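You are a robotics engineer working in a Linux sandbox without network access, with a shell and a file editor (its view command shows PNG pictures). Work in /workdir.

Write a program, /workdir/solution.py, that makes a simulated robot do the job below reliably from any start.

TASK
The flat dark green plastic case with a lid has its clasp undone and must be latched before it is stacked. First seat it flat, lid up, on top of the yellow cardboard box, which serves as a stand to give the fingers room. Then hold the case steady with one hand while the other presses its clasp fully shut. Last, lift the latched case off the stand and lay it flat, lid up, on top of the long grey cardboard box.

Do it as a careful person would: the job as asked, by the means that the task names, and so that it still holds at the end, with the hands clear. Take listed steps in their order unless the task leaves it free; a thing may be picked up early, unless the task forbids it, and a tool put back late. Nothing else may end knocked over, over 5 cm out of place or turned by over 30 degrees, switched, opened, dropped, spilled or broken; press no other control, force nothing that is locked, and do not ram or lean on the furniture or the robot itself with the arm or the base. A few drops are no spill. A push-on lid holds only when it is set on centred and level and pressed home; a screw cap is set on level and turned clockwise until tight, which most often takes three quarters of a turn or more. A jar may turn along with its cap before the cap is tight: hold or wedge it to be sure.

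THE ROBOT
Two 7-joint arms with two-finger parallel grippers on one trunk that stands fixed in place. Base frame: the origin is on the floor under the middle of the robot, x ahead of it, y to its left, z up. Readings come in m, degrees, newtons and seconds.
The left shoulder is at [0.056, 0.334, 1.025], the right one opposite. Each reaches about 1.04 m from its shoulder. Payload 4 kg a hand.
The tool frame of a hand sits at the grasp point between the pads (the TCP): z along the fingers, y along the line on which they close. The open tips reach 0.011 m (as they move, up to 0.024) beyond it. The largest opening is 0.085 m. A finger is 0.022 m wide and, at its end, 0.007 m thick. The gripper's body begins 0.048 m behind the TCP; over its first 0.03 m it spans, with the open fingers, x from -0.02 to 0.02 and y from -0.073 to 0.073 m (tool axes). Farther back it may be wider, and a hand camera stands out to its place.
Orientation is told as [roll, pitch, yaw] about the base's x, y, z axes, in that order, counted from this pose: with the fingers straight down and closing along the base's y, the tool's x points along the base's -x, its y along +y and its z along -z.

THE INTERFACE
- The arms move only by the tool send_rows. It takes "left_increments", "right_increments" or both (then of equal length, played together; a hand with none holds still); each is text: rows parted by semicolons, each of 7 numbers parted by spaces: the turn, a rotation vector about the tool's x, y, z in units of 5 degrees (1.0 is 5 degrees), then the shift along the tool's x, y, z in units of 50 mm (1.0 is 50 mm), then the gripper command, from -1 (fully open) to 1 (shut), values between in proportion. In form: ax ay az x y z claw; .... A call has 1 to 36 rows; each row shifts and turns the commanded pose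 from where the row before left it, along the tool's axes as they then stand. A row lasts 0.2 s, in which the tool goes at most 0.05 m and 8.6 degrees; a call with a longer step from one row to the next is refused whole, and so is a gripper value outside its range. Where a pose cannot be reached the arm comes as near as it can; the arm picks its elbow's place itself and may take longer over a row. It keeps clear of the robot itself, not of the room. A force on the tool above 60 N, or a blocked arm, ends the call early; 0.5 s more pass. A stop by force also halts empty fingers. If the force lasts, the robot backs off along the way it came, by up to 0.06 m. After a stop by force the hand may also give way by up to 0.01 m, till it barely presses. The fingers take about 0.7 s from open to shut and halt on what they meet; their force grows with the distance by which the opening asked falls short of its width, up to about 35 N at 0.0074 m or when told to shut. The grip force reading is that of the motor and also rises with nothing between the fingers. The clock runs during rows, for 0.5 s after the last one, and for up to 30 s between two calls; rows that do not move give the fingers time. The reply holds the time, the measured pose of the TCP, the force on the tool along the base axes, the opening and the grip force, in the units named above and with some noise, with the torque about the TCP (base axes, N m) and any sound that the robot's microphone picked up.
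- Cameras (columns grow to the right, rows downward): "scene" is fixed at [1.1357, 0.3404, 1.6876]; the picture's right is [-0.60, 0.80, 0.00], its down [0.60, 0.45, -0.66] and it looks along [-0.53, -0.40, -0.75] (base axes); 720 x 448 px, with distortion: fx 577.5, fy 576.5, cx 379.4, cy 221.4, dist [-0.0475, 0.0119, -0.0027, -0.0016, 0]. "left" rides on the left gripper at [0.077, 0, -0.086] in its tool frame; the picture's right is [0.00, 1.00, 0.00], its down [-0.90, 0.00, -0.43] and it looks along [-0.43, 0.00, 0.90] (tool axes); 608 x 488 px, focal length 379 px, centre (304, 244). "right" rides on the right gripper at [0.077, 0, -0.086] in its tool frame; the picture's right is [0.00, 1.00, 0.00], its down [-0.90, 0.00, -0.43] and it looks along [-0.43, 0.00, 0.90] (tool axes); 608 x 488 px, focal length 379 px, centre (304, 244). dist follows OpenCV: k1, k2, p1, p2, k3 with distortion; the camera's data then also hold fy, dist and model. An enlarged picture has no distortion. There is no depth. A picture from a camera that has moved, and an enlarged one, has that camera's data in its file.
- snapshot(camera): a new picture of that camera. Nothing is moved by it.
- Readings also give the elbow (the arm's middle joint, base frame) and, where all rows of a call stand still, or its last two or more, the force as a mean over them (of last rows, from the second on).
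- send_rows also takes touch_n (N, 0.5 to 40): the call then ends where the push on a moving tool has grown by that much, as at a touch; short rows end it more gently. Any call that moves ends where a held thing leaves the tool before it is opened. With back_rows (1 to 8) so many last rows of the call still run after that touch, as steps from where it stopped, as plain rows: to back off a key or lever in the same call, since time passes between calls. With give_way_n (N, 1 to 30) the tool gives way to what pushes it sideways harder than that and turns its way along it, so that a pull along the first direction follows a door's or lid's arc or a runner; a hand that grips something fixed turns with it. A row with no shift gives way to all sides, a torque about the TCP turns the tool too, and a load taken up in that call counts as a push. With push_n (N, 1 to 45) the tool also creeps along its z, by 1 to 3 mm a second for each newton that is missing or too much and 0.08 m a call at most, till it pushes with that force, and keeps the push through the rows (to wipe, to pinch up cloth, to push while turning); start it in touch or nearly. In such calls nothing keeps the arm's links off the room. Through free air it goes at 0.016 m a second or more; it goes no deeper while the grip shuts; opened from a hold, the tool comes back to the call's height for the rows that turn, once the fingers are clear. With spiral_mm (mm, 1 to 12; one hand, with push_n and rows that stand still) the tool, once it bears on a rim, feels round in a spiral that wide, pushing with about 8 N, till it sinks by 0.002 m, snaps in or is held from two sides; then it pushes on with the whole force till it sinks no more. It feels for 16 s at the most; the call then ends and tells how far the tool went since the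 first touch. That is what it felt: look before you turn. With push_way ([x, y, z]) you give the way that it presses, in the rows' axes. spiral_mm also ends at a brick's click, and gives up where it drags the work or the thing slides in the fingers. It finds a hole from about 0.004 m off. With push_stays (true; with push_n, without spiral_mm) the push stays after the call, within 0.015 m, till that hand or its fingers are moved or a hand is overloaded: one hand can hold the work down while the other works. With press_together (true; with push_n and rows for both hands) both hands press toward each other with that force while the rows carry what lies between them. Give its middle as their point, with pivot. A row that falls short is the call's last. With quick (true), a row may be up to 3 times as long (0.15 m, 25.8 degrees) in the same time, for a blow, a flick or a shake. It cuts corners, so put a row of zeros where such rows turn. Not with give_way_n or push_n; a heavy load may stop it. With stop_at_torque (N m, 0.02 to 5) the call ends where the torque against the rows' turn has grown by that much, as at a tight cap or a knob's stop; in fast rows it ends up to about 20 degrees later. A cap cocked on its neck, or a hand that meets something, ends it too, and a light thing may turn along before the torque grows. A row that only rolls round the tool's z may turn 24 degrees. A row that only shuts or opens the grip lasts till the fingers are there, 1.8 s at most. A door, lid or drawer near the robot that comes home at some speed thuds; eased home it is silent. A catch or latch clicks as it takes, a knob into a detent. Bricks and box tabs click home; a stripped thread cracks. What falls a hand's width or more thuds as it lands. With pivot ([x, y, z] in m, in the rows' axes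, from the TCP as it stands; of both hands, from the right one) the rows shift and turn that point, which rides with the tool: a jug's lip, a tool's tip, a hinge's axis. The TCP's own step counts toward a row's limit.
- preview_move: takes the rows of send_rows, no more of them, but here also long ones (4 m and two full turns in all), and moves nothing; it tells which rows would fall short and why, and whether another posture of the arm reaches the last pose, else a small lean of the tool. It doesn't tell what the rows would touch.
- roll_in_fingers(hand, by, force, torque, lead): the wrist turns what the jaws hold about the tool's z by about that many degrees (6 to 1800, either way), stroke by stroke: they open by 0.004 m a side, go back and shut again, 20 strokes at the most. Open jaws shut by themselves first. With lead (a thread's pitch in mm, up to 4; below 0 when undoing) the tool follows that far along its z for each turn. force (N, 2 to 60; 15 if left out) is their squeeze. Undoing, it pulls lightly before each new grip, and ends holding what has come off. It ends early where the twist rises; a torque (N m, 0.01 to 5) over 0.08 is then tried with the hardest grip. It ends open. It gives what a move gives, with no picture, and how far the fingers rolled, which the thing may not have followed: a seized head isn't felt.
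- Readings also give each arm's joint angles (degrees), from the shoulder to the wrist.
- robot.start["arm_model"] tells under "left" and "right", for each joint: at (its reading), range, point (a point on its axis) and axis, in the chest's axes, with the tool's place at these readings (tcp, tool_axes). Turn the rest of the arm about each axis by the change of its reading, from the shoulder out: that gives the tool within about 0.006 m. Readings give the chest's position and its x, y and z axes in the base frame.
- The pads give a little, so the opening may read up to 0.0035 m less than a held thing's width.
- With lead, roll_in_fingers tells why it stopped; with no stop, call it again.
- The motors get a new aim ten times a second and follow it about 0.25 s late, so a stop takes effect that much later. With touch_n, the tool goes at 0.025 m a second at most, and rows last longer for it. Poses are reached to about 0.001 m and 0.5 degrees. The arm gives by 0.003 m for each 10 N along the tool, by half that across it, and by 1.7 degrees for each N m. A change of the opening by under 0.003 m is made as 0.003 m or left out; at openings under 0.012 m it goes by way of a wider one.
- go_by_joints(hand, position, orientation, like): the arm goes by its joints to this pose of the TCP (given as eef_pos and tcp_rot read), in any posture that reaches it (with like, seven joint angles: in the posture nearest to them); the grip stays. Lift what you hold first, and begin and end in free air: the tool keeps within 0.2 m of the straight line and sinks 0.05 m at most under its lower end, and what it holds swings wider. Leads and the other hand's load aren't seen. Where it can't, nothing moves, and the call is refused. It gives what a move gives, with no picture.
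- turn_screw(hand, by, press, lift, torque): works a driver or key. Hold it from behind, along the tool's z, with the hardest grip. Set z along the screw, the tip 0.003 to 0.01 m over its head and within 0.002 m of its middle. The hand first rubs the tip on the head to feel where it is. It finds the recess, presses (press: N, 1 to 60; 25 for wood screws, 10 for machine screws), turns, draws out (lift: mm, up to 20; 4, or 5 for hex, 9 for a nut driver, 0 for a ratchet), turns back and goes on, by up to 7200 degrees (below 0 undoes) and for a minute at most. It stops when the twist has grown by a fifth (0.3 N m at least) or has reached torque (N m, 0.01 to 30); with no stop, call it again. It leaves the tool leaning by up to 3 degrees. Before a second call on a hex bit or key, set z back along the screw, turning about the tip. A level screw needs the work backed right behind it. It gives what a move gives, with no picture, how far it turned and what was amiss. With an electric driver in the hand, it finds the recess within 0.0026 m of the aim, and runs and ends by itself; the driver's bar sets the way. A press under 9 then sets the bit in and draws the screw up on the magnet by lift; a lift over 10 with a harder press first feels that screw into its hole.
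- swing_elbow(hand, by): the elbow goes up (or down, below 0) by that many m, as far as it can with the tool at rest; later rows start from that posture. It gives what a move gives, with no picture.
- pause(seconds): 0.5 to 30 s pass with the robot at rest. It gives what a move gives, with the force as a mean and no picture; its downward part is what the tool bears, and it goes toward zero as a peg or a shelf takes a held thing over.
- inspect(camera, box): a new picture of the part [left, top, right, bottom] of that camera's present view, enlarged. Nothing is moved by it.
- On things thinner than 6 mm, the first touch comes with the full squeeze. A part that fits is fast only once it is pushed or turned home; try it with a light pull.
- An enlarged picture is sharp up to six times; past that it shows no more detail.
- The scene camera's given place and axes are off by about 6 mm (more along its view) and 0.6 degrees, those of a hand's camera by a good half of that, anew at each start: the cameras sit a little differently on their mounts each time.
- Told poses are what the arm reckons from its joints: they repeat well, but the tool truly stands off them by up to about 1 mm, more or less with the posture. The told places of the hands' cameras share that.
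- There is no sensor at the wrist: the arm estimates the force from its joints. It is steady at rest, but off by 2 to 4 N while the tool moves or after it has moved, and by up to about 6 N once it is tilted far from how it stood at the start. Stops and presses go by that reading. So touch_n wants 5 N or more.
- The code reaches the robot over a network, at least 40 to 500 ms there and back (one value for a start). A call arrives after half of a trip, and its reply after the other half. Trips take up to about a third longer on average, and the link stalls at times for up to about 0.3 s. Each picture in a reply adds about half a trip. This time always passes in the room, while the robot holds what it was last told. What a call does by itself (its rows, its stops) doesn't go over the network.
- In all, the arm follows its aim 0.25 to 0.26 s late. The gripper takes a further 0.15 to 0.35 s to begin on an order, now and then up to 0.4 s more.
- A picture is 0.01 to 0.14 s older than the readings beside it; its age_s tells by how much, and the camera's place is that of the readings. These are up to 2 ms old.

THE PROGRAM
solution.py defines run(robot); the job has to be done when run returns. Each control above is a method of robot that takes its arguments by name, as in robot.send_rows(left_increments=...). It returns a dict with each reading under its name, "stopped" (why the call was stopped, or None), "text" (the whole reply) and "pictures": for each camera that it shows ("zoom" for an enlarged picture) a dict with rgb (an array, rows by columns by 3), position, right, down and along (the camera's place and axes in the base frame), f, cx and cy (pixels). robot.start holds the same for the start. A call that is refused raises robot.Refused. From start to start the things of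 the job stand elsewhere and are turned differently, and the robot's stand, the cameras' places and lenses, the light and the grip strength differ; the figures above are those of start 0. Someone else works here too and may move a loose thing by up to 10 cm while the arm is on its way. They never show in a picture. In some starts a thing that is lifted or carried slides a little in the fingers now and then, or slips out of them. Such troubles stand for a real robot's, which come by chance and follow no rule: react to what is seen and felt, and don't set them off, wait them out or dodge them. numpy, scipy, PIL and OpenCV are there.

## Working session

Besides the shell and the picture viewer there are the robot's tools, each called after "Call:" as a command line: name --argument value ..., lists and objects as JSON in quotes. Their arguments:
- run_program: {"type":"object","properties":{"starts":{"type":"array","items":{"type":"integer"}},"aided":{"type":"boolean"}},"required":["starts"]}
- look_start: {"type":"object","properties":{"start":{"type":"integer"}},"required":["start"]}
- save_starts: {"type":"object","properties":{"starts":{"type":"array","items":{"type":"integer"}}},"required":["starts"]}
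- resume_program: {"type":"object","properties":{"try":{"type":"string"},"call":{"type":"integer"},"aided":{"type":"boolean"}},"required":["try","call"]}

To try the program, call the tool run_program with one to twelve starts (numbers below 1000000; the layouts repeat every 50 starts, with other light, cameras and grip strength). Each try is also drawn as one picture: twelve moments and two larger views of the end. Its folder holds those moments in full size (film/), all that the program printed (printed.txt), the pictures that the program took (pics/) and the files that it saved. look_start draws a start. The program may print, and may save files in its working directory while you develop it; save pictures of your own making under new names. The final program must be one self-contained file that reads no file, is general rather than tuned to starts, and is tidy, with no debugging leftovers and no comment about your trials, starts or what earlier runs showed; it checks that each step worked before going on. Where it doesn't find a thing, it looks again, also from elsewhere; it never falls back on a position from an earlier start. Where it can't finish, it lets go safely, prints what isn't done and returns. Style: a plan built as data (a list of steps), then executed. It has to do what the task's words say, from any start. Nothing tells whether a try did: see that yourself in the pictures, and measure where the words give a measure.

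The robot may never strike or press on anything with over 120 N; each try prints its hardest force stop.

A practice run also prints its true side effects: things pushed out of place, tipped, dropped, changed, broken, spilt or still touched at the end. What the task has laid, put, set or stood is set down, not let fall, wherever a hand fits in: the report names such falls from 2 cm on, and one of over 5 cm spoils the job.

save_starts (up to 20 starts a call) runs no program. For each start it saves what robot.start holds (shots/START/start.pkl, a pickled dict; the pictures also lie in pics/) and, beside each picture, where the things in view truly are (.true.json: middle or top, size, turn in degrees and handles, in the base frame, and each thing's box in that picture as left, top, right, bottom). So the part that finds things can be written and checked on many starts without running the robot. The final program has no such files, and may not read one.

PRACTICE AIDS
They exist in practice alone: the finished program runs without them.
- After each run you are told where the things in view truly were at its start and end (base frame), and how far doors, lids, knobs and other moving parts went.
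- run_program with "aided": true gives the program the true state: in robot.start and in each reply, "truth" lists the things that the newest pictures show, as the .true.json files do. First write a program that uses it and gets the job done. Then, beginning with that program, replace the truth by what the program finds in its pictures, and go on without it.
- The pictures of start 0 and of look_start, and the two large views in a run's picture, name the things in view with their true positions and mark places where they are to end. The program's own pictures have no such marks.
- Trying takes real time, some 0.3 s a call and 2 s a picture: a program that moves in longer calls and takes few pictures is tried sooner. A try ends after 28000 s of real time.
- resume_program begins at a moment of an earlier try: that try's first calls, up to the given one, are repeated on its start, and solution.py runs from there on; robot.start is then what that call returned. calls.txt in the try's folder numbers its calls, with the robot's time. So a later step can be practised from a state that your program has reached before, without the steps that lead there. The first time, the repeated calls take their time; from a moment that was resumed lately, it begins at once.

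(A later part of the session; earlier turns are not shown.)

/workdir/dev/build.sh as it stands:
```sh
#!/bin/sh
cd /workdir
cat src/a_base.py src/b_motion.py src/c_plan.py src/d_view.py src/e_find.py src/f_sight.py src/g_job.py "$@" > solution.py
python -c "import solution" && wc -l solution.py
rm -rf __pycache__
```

```bash
cd /workdir && cat src/d_view.py src/e_find.py dev/log.py dev/rv.py dev/r2.py
```

```text
# ---------------------------------------------------------------- pictures

# Blocks that enclose a hand, in its tool frame: (x from, to, y from, to, z from, to).
HAND_BLOCKS = [(-0.023, 0.023, -0.076, 0.076, -0.10, -0.045), (-0.046, 0.046, -0.046, 0.046, -0.36, -0.07),
               (-0.058, 0.105, -0.024, 0.024, -0.12, -0.07), (0.0, 0.088, -0.05, 0.05, -0.17, -0.13)]
WOOD = np.float32([5.2, 0.18, 0.39])  # tones of bare wood in neutral light
CORNERS = np.array([(i, j, k) for i in (0, 1) for j in (0, 1) for k in (0, 1)])
EDGES = [(a, a | bit) for a in range(8) for bit in (1, 2, 4) if not a & bit]


def block_corners(block):
    low, high = np.array(block[::2]), np.array(block[1::2])
    return low + CORNERS * (high - low)


def corners_of(thing, margin=0.0):
    (a, b), height = thing.half + margin, SIZES[thing.name][2]
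    return thing.to_base(block_corners((-a, a, -b, b, -margin, height + margin)))


def robot_outline(hands, camera="left"):
    """Convex point sets that enclose what a hand's camera may see of the robot."""
    parts = []
    for hand in ("left", "right"):
        position, axes = hands.pose(hand)
        inner = hands.opening(hand) / 2
        tip = 0.026 - 0.013 * (2 * inner / WIDE) ** 2
        blocks = []
        for side in (-1, 1):
            blocks.append((-0.013, 0.013, side * (inner - 0.002), side * (inner + 0.017), tip - 0.045, tip))
            blocks.append((-0.022, 0.022, side * (inner - 0.006), side * (inner + 0.034), -0.07, tip - 0.042))
        if camera != hand:
            blocks += HAND_BLOCKS
            joints = (position - WRIST_TO_TCP * axes[:, 2], hands.reading[hand + "_elbow"], SHOULDERS[hand])
            knobs = [joint + 0.06 * np.vstack([np.eye(3), -np.eye(3), 1.16 * (CORNERS - 0.5)]) for joint in joints]
            parts += [np.vstack(knobs[:2]), np.vstack(knobs[1:])]
        parts += [position + block_corners(block) @ axes.T for block in blocks]
    return parts


class View:
    """One picture with its camera. Colours are told as logarithms, counted from the bench's colour."""

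    def __init__(self, picture, robot_parts, mount_error=None):
        self.camera = picture
        self.set_mount_error(np.zeros(6) if mount_error is None else mount_error)
        self.slack = 4.5 if mount_error is None else 2.5  # pixels by which an edge may lie off
        self.rgb = picture["rgb"].astype(np.float32)
        self.clear = self.clear_of(robot_parts, np.ones(self.rgb.shape[:2], np.float32))
        self.tones = tones_of(cv2.GaussianBlur(self.rgb, (0, 0), 0.9)) - self.bench_tone()
        self.shares = {}

    def set_mount_error(self, error):
        """Shifts (m) and turns (radians) the camera in its own axes, away from where it is told to be."""
        axes = np.column_stack([self.camera[key] for key in ("right", "down", "along")])
        self.position = self.camera["position"] + axes @ error[:3]
        self.axes = axes @ Rotation.from_rotvec(error[3:]).as_matrix()

    def bench_tone(self):
        """The commonest colour of the worktop; its hue is taken where it is not burnt out."""
        x, y = np.meshgrid(np.arange(0.55, 1.0, 0.004), np.arange(-0.7, 0.7, 0.004))
        pixels = self.project(np.stack([x, y, np.full_like(x, BENCH_Z)], -1))
        rgb = sample(self.rgb, pixels)[sample(self.clear, pixels) > 0.99]
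        tones = tones_of(rgb)
        wooden = (np.abs(tones - WOOD) < (0.6, 0.16, 0.24)).all(1)
        if wooden.sum() < 200:
            return WOOD
        brightness = np.quantile(tones[wooden, 0], 0.6)
        unburnt = tones[wooden & (rgb.max(1) <= max(238, np.quantile(rgb[wooden].max(1), 0.15)))]
        hue = np.median(unburnt[unburnt[:, 0] > np.quantile(unburnt[:, 0], 0.3), 1:], axis=0)
        return np.float32([brightness, *hue])

    def project(self, points):
        local = (points - self.position) @ self.axes
        x, y = np.moveaxis(local[..., :2] / np.maximum(local[..., 2:], 0.005), -1, 0)
        if self.camera.get("dist") is not None:
            k1, k2, p1, p2, k3 = self.camera["dist"]
            r = np.minimum(x * x + y * y, 1.5)
            gain = 1 + r * (k1 + r * (k2 + r * k3))
            x, y = x * gain + 2 * p1 * x * y + p2 * (r + 2 * x * x), y * gain + 2 * p2 * x * y + p1 * (r + 2 * y * y)
        c = self.camera
        return np.stack([c["cx"] + c["f"] * x, c["cy"] + c.get("fy", c["f"]) * y], -1) - 0.5

    def clear_of(self, parts, clear=None):
        """A map that is 0 where the robot or one of these convex parts covers the picture."""
        clear = (self.clear if clear is None else clear).copy()
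        for points in parts:
            if ((points - self.position) @ self.axes[:, 2]).max() > 0.02:
                pixels = np.clip(self.project(points), -5000, 5000)
                cv2.fillConvexPoly(clear, cv2.convexHull(np.int32(pixels.round())), 0.0)
        return clear


def tones_of(rgb):
    """Brightness, redness and yellowness."""
    return np.log(rgb + 4) @ np.array([[1 / 3, 1, 0.5], [1 / 3, -1, 0.5], [1 / 3, 0, -1]], np.float32)


def sample(image, pixels):
    """The image at these pixels, 0 outside it."""
    flat = pixels.reshape(-1, pixels.shape[-2], 2).astype(np.float32)
    return cv2.remap(image, flat, None, cv2.INTER_LINEAR).reshape(pixels.shape[:-1] + image.shape[2:])


# ---------------------------------------------------------------- finding the things

# Brightness, redness and yellowness against the bench, each with its spread.
PALETTE = {
    "bench": ((-0.05, 0.01, 0.01), (0.25, 0.04, 0.06)),
    "floor": ((-0.40, -0.17, -0.42), (0.45, 0.06, 0.08)),
    "yellow top": ((-0.25, 0.05, 0.68), (0.20, 0.06, 0.15)),
    "yellow side": ((-0.90, 0.15, 0.95), (0.35, 0.08, 0.25)),
    "grey top": ((-0.13, -0.085, -0.20), (0.20, 0.05, 0.055)),
    "grey side": ((-0.72, 0.00, -0.06), (0.25, 0.055, 0.085)),
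    "brown top": ((-0.18, 0.055, 0.19), (0.22, 0.04, 0.05)),
    "brown side": ((-0.78, 0.14, 0.32), (0.27, 0.05, 0.075)),
    "case top green": ((-0.85, -0.23, -0.13), (0.25, 0.06, 0.075)),
    "case top label": ((-1.05, -0.08, -0.22), (0.25, 0.05, 0.07)),
    "case side": ((-1.45, -0.18, -0.04), (0.35, 0.09, 0.11)),
    "tub top": ((-1.00, -0.63, 0.22), (0.35, 0.12, 0.16)),
}
OTHER_COLOURS = 3.0  # weight of all that is not in the palette
WORK_AREA = (0.44, 1.0, -0.86, 0.56)
GRID = 0.004
GLIMPSE = 0.12  # the least share of its edges by which a thing is known again
ROUNDING = {"case": 0.0012, "tub": 0.002}


def colour_share(view, part):
    """For each pixel, how likely it shows a part whose name begins so."""
    if not view.shares:
        densities = {name: np.exp(-0.5 * (((view.tones - np.float32(mean)) / np.float32(spread)) ** 2).sum(-1))
                     / np.float32(np.prod(spread)) for name, (mean, spread) in PALETTE.items()}
        densities["bench"] += 5000 * (view.rgb[..., 1] > 236)  # burnt out
        total = sum(densities.values()) + OTHER_COLOURS
        view.shares = {name: density / total for name, density in densities.items()}
    return sum(share for name, share in view.shares.items() if name.startswith(part))


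def plan_pixels(view, xs, ys, z):
    x, y = np.meshgrid(xs, ys, indexing="ij")
    return view.project(np.stack([x, y, np.full_like(x, z)], -1))


def footprint_map(view, clear, name, xs, ys, foot):
    """On the plan: 1 where the picture has the thing's colour at all its heights, below 0 where it has another."""
    fit = (2 * colour_share(view, name) - 1) * clear
    layers = [sample(fit, plan_pixels(view, xs, ys, foot + level * SIZES[name][2])) for level in (1.0, 0.55, 0.1)]
    return cv2.morphologyEx(0.8 * np.min(layers, 0) + 0.2 * np.mean(layers, 0), cv2.MORPH_CLOSE, np.ones((3, 3)))


def edge_map(view, clear, xs, ys, z):
    """On the plan at height z: the picture's edges, as complex numbers of twice the angle of their normal."""
    halves = [np.repeat(values, 2) + np.tile([-GRID / 4, GRID / 4], len(values)) for values in (xs, ys)]
    pixels = plan_pixels(view, *halves, z)
    along_x, along_y = np.gradient(sample(view.tones, pixels), axis=(0, 1))
    edges = ((along_x + 1j * along_y) ** 2).sum(-1)
    edges *= (cv2.erode(sample(clear, pixels), np.ones((3, 3))) > 0.99) / (np.abs(edges) + 0.006)
    return edges.reshape(len(xs), 2, len(ys), 2).mean((1, 3))


def candidates(view, clear, name, foot, area, count):
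    """Distinct places where the thing fits the colours and edges of the picture, the best first."""
    reach = int(np.linalg.norm(SIZES[name][:2]) / 2 / GRID) + 4
    xs, ys = (np.arange(low - reach * GRID, high + reach * GRID + 1e-6, GRID) for low, high in (area[:2], area[2:]))
    footprint = footprint_map(view, clear, name, xs, ys, foot)
    edges = edge_map(view, clear, xs, ys, foot + SIZES[name][2])
    offsets = np.stack(np.meshgrid(*[GRID * np.arange(-reach, reach + 1)] * 2, indexing="ij"), -1)
    yaws, scores = np.arange(-90.0, 90.0, 3.0), []
    for yaw in yaws:
        depths = np.array(SIZES[name][:2]) / 2 - np.abs(turned(offsets, -yaw))
        depth = depths.min(-1)
        inside = np.clip(depth / GRID + 0.5, 0, 1)
        ring = (depth < -0.004) & (depth > -0.016)
        rim = np.clip(1 - np.abs(depth) / GRID, 0, 1) * np.sign(depths[..., 1] - depths[..., 0])
        terms = ((footprint, inside, 1.0), (np.maximum(footprint, 0), ring, -1.0),
                 ((edges * np.exp(-2j * np.radians(yaw))).real, rim, 1.0))
        scores.append(sum(cv2.matchTemplate(np.float32(field), np.float32(weight * shape / np.abs(shape).sum()), cv2.TM_CCORR)
                          for field, shape, weight in terms))
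    scores, found = np.array(scores), []
    for _ in range(count):
        k, i, j = np.unravel_index(np.argmax(scores), scores.shape)
        found.append(Thing(name, xs[i + reach], ys[j + reach], yaws[k], foot))
        scores[np.abs(wrap(yaws - yaws[k], 180)) < 14, max(0, i - 5):i + 6, max(0, j - 5):j + 6] = -np.inf
    return found


def edge_points(view, thing):
    """Points on those edges of the thing that show in the picture, and the edges' directions."""
    corners = corners_of(thing, -ROUNDING.get(thing.name, 0.0))
    local = np.append(turned(view.position[:2] - thing.xy, -thing.yaw), view.position[2] - thing.foot)
    facing = np.array([local < (*-thing.half, 0), local > (*thing.half, SIZES[thing.name][2])])
    points, ways = [], []
    for a, b in EDGES:
        faces = sum(int(facing[CORNERS[a, axis], axis]) for axis in range(3) if CORNERS[a, axis] == CORNERS[b, axis])
        sharp = thing.name not in ROUNDING
        if (faces == 1 and (sharp or CORNERS[a, 2] == CORNERS[b, 2])) or (faces == 2 and sharp):
            length = np.linalg.norm(corners[b] - corners[a])
            way = (corners[b] - corners[a]) / length
            along = np.arange(0.006, length - 0.005, 0.0025)
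            points.append(corners[a] + along[:, None] * way)
            ways.append(np.tile(way, (len(along), 1)))
    return np.vstack(points), np.vstack(ways)


class Outline:
    """The picture's contrast on short strips across a thing's edges."""
    ACROSS = np.arange(-24, 24.01, 0.25)

    def __init__(self, view, clear, thing, blur=0.8):
        self.points, ways = edge_points(view, thing)
        self.pixels = view.project(self.points)
        tangent = view.project(self.points + 0.001 * ways) - self.pixels
        self.normals = tangent[:, ::-1] * (1, -1) / (np.linalg.norm(tangent, axis=1, keepdims=True) + 1e-9)
        strips = self.pixels[:, None] + self.ACROSS[:, None] * self.normals[:, None]
        profile = cv2.GaussianBlur(sample(view.rgb, strips), (0, 0), sigmaX=4 * blur, sigmaY=1.0)
        self.seen = cv2.erode(sample(clear, strips), np.ones((1, 17), np.uint8)) > 0.99
        self.slope = np.linalg.norm(np.gradient(profile, 0.25, axis=1), axis=-1) * self.seen
        self.contrast = self.slope / (profile.mean(-1) + 40)

    def hits(self, slack):
        """Which points have an edge of the picture within so many pixels, and its offset."""
        near = np.flatnonzero(np.abs(self.ACROSS) <= slack + 0.5)
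        peak = near[np.argmax(self.slope[:, near], axis=1)]
        offsets = self.ACROSS[peak]
        return (self.contrast[np.arange(len(peak)), peak] > 0.03) & (np.abs(offsets) <= slack), offsets


def fit_edges(view, clear, thing, rough=False):
    """Moves the thing till its edges lie on those of the picture."""
    steps = np.stack(np.meshgrid(*[np.arange(-7, 8)] * 3), -1).reshape(-1, 3)
    for shift, turn, blur in [(0.0026, 1.2, 2.0)] * rough + [(0.0011, 0.6, 1.3), (0.0003, 0.2, 0.8)]:
        outline = Outline(view, clear, thing, blur)
        strength = np.where(outline.seen, outline.contrast / (outline.contrast + 0.08), 0.15)
        motions = ([shift, 0, 0], [0, shift, 0], np.radians(turn) * np.cross(UP, outline.points - [*thing.xy, 0]))
        effects = [((view.project(outline.points + motion) - outline.pixels) * outline.normals).sum(1) for motion in motions]
        index = np.clip(np.rint((steps @ effects + 24) * 4), 0, len(outline.ACROSS) - 1).astype(int)
        best = steps[np.argmax(strength[np.arange(len(strength)), index].sum(1) - 0.03 * np.abs(steps).sum(1))]
        thing = replace(thing, x=thing.x + best[0] * shift, y=thing.y + best[1] * shift, yaw=thing.yaw + best[2] * turn)
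    return thing


class Match:
    """How well a picture bears out a thing's pose."""

    def __init__(self, view, clear, thing):
        self.view, self.clear, self.thing = view, clear, thing
        outline = Outline(view, clear, thing)
        in_view = outline.seen[:, len(outline.ACROSS) // 2]
        within = (1 - view.clear_of([corners_of(thing, -0.003)], np.ones_like(clear))) * clear
        self.seen = in_view.mean()
        self.agreement = (outline.hits(view.slack)[0] & in_view).sum() / max(1, in_view.sum())
        self.colour = (colour_share(view, thing.name) * within).sum() / (within.sum() + 20)
        self.merit = self.seen * (2.5 * self.agreement - 1.5) * min(1.0, self.colour / 0.6) - (self.colour < 0.25)

    @property
    def plausible(self):
        return self.seen >= GLIMPSE and self.agreement >= 0.7 and self.colour >= 0.4

    @property
    def certain(self):
        return self.plausible and self.seen >= 0.48 and (self.agreement >= 0.85 or self.thing.name in ROUNDING)


def find(view, clear, name, foot, area):
    """The best match of the thing in the area."""
    matches = []
    for guess in candidates(view, clear, name, foot, area, 4):
        for rough in (False, True):
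            matches.append(Match(view, clear, fit_edges(view, clear, guess, rough)))
            if matches[-1].merit > 0.75:
                return matches[-1]
    return max(matches, key=lambda match: match.merit)


def with_clasp_side(match):
    """The case turned the right way round: seen from the clasp, its lid is bare on the left and labelled on the right."""
    view, case = match.view, match.thing
    bare = (colour_share(view, "case top green") - colour_share(view, "case top label")) * match.clear
    x, y = np.meshgrid(np.linspace(-0.03, 0.03, 9), np.linspace(0.040, 0.066, 7))
    left, right = (sample(bare, view.project(case.to_base(np.stack([x, end * y, np.full_like(x, 0.04)], -1)))).mean()
                   for end in (1, -1))
    return replace(case, yaw=wrap(case.yaw + (0 if left > right else 180)))


def clasp_sticks_out(view, case):
    """The share of the open clasp's tip that shows in the case's colour; None where it is hidden."""
    x, y = np.meshgrid(np.linspace(-0.019, -0.013, 5), np.linspace(-0.007, 0.007, 7))
    pixels = view.project(case.to_base(CLASP_PIVOT + np.stack([x, y, 0.36 * x], -1)))
    clear = sample(view.clear_of([corners_of(case, 0.002)]), pixels) > 0.99
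    return sample(colour_share(view, "case"), pixels)[clear].mean() if clear.mean() > 0.3 else None


def fit_mount(matches):
    """The camera's error on its mount that makes several views of unmoved things agree, and the things' poses."""
    first = {match.thing.name: match.thing for match in matches}
    spread = np.array([0.0022, 0.0022, 0.0045, 0.0035, 0.0035, 0.005])

    def things_at(values):
        changes = values[6:].reshape(-1, 3) * (0.001, 0.001, 0.5)
        return {name: replace(thing, x=thing.x + dx, y=thing.y + dy, yaw=thing.yaw + turn)
                for (name, thing), (dx, dy, turn) in zip(first.items(), changes)}

    def marks_of(match, thing, slack):
        outline = Outline(match.view, match.clear, thing)
        good, offsets = outline.hits(slack)
        own_points = (outline.points[good] - [*thing.xy, thing.foot]) @ turn_z(thing.yaw)
        return own_points, (outline.pixels + offsets[:, None] * outline.normals)[good], outline.normals[good]

    def misfits(values, marks):
        things, parts = things_at(values), [values[:6]]
        for match, (own_points, pixels, normals) in zip(matches, marks):
            match.view.set_mount_error(values[:6] * spread)
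            miss = ((match.view.project(things[match.thing.name].to_base(own_points)) - pixels) * normals).sum(1)
            parts.append(0.15 * np.arcsinh(2 * miss))
        return np.concatenate(parts)

    values = np.zeros(6 + 3 * len(first))
    guesses = [replace(match.thing, yaw=first[match.thing.name].yaw + wrap(match.thing.yaw - first[match.thing.name].yaw, 180))
               for match in matches]
    for slack in (5.0, 3.0, 2.0):
        marks = [marks_of(match, guess, slack) for match, guess in zip(matches, guesses)]
        values = least_squares(misfits, values, args=(marks,)).x
        guesses = [things_at(values)[match.thing.name] for match in matches]
    return values[:6] * spread, things_at(values)




# ---- dev logging
import pickle,time
NAMES={'chipboard screw box':'yellow','wire wool box':'grey','coach bolt box':'brown','spent battery tub':'tub'}
def true_things(rep):
    out={}
    for t in rep.get('truth',[]):
        if t['name'] in NAMES: out[NAMES[t['name']]]=Thing(NAMES[t['name']],*t['centre'][:2],t['yaw'])
        if t['name']=='green parts case':
            yaw=wrap(t['yaw']+90); out['case']=Thing('case',*(np.array(t['centre'][:2])+turned([0.001,0],yaw)),yaw,t['centre'][2]-0.015); out['tilt']=t['tilt']
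    return out
LOG=[]; TRUE={}; ERR={}; LINES=[]
def say(*a): LINES.append(' '.join(map(str,a)))
def _view(self):
    r=self.robot.snapshot(camera='left'); T=true_things(r); t=self.hands.reading['time_s']
    for n,x in T.items():
        if n in TRUE and n not in('case','tilt') and has_moved(x,TRUE[n],.005,3): print('TRUE MOVE',t,n,TRUE[n].xy,x.xy)
    if T.get('tilt',0)>2 and T['tilt']!=TRUE.get('tilt'): print('TILT',t,T['tilt'])
    TRUE.update(T); LOG.append(dict(t=t,pictures=r['pictures'],truth=r.get('truth',[]),things=dict((k,tuple(v.__dict__.values())) for k,v in self.things.items()),mount=self.mount_error,reading={k:v for k,v in self.hands.reading.items() if k not in('pictures','truth')}))
    say('view',len(LOG)-1,t)
    return View(r['pictures']['left'],robot_outline(self.hands),self.mount_error)
Sight.view=_view
_spot=Sight.spot
def spot(self,view,name,foot=BENCH_Z,area=None):
    old=self.things.get(name); t0=time.time(); r=_spot(self,view,name,foot,area); e=self.things.get(name); s=''
    if r==SEEN and name in TRUE:
        d=(np.linalg.norm(e.xy-TRUE[name].xy)*1e3,abs(wrap(e.yaw-TRUE[name].yaw,360 if name=='case' else 180))); s='err %.1f %.1f'%d
        if self.mount_error is not None: ERR.setdefault(name,[]).append(d)
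    if r==SEEN and old and self.mount_error is not None and has_moved(e,old,.012 if name!='tub' else .04,6 if name!='tub' else 30): print('seen moved',LOG[-1]['t'],len(LOG)-1,name,old.xy.round(3),round(old.yaw),'->',e.xy.round(3),round(e.yaw))
    if r==LOST and old and name=='case': print('lost',LOG[-1]['t'],len(LOG)-1,name,round(foot,3))
    say('  ',name,r,e and (e.xy.round(4),round(e.yaw,1),round(e.foot,3)),s,'%.1fs'%(time.time()-t0)); return r
Sight.spot=spot
def wrapf(name,fmt):
    f=globals()[name]
    def g(*a,**k):
        r=f(*a,**k); x=fmt(r,a)
        if x: say(name,x); NOTES.append(x)
        return r
    globals()[name]=g
NOTES=[]
import sys
wrapf('choose_grip',lambda r,a:'g%s c%.1f'%(np.round(r[0]*[1e3,1e3,1]).astype(int),r[1]))
wrapf('choose_rest',lambda r,a:'rest%.1f'%r[1] if sys._getframe(2).f_code.co_name=='put' else None)
wrapf('clasp_sticks_out',lambda r,a:f'tab{r if r is None else round(float(r),2)}')
wrapf('fit_mount',lambda r,a:f'mount n{len(a[0])} {np.round(r[0][:3]*1e3,1)}')
_press=Job.press_clasp
def press(self,limit):
    r=_press(self,limit); NOTES.append('press %s %.0fN'%r); return r
Job.press_clasp=press
_note=Hands.note
def note(self,r):
    _note(self,r)
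    if r['stopped'] and 'as much as was asked' not in r['stopped']: print('STOP',r['time_s'],r['stopped'][:100])
    for l in r['text'].splitlines():
        if (l.startswith('heard') and 'click' not in l) or 'out of reach' in l: print(r['time_s'],l[:130])
Hands.note=note
_run=run
def run(robot):
    t0=time.process_time()
    try: _run(robot)
    finally:
        pickle.dump(LOG,open('looks.pkl','wb')); open('log.txt','w').write('\n'.join(LINES))
        print('; '.join(NOTES)); print(len(LOG),'views cpu %.0f'%(time.process_time()-t0),{k:tuple(np.max(v,0).round(1).tolist()) for k,v in ERR.items()})
# replay helpers
import sys,time; sys.path.insert(0,'/workdir/dev')
exec(''.join(open('/workdir/src/'+f).read() for f in('a_base.py','b_motion.py','c_plan.py','d_view.py','e_find.py','f_sight.py','g_job.py')))
from data import *
from multiprocessing import Pool
cv2.setNumThreads(1); np.set_printoptions(suppress=True,precision=3,linewidth=220)
def looks(run): return pickle.load(open(f'/workdir/runs/{run}/looks.pkl','rb'))
def restore(l):
    h=FakeHands(l['reading'],tool_axes); s=Sight(None,h); s.mount_error=l['mount']; s.things.update({k:Thing(*v) for k,v in l['things'].items()})
    return s,View(l['pictures']['left'],robot_outline(h),l['mount'])
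def draw(v,things,col=(255,0,255),im=None):
    im=v.rgb.copy() if im is None else im
    for t in things:
        for p in v.project(edge_points(v,t)[0]): cv2.circle(im,tuple(np.int32(p.round()).tolist()),0,col,-1)
    return im
def sheet(ims,cols,sc=1,out='/workdir/dev/a.png'):
    ims=list(ims)+[np.zeros_like(ims[0])]*(-len(ims)%cols)
    cv2.imwrite(out,cv2.resize(np.vstack([np.hstack(ims[i:i+cols]) for i in range(0,len(ims),cols)]).clip(0,255).astype(np.uint8)[:,:,::-1],None,fx=sc,fy=sc,interpolation=cv2.INTER_AREA))
exec(open('dev/rv.py').read())
run=sys.argv[1]; L=looks(run); ims=[]
for i in map(int,sys.argv[2:]):
    s,v=restore(L[i]); r=L[i]['reading']; im=v.rgb.copy()
    nx=L[min(i+1,len(L)-1)]['things']
    if 'case' in s.things: draw(v,[s.things['case']],(255,0,0),im)
    draw(v,[Thing(*x) for k,x in nx.items() if k!='case'],(0,255,255),im)
    cv2.putText(im,f"{i} t{L[i]['t']} w{r['right_grip_width']}",(5,15),0,.5,(0,0,255),2); ims.append(im); print(i,L[i]['t'],r['right_eef_pos'],r['right_tcp_rot'],r['right_grip_width'],r['right_contact_force'],r['right_torque'])
sheet(ims,3,1 if len(ims)<7 else .8)
```

```bash
cd /workdir && dev/build.sh dev/log.py
```

```text
1173 solution.py
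```

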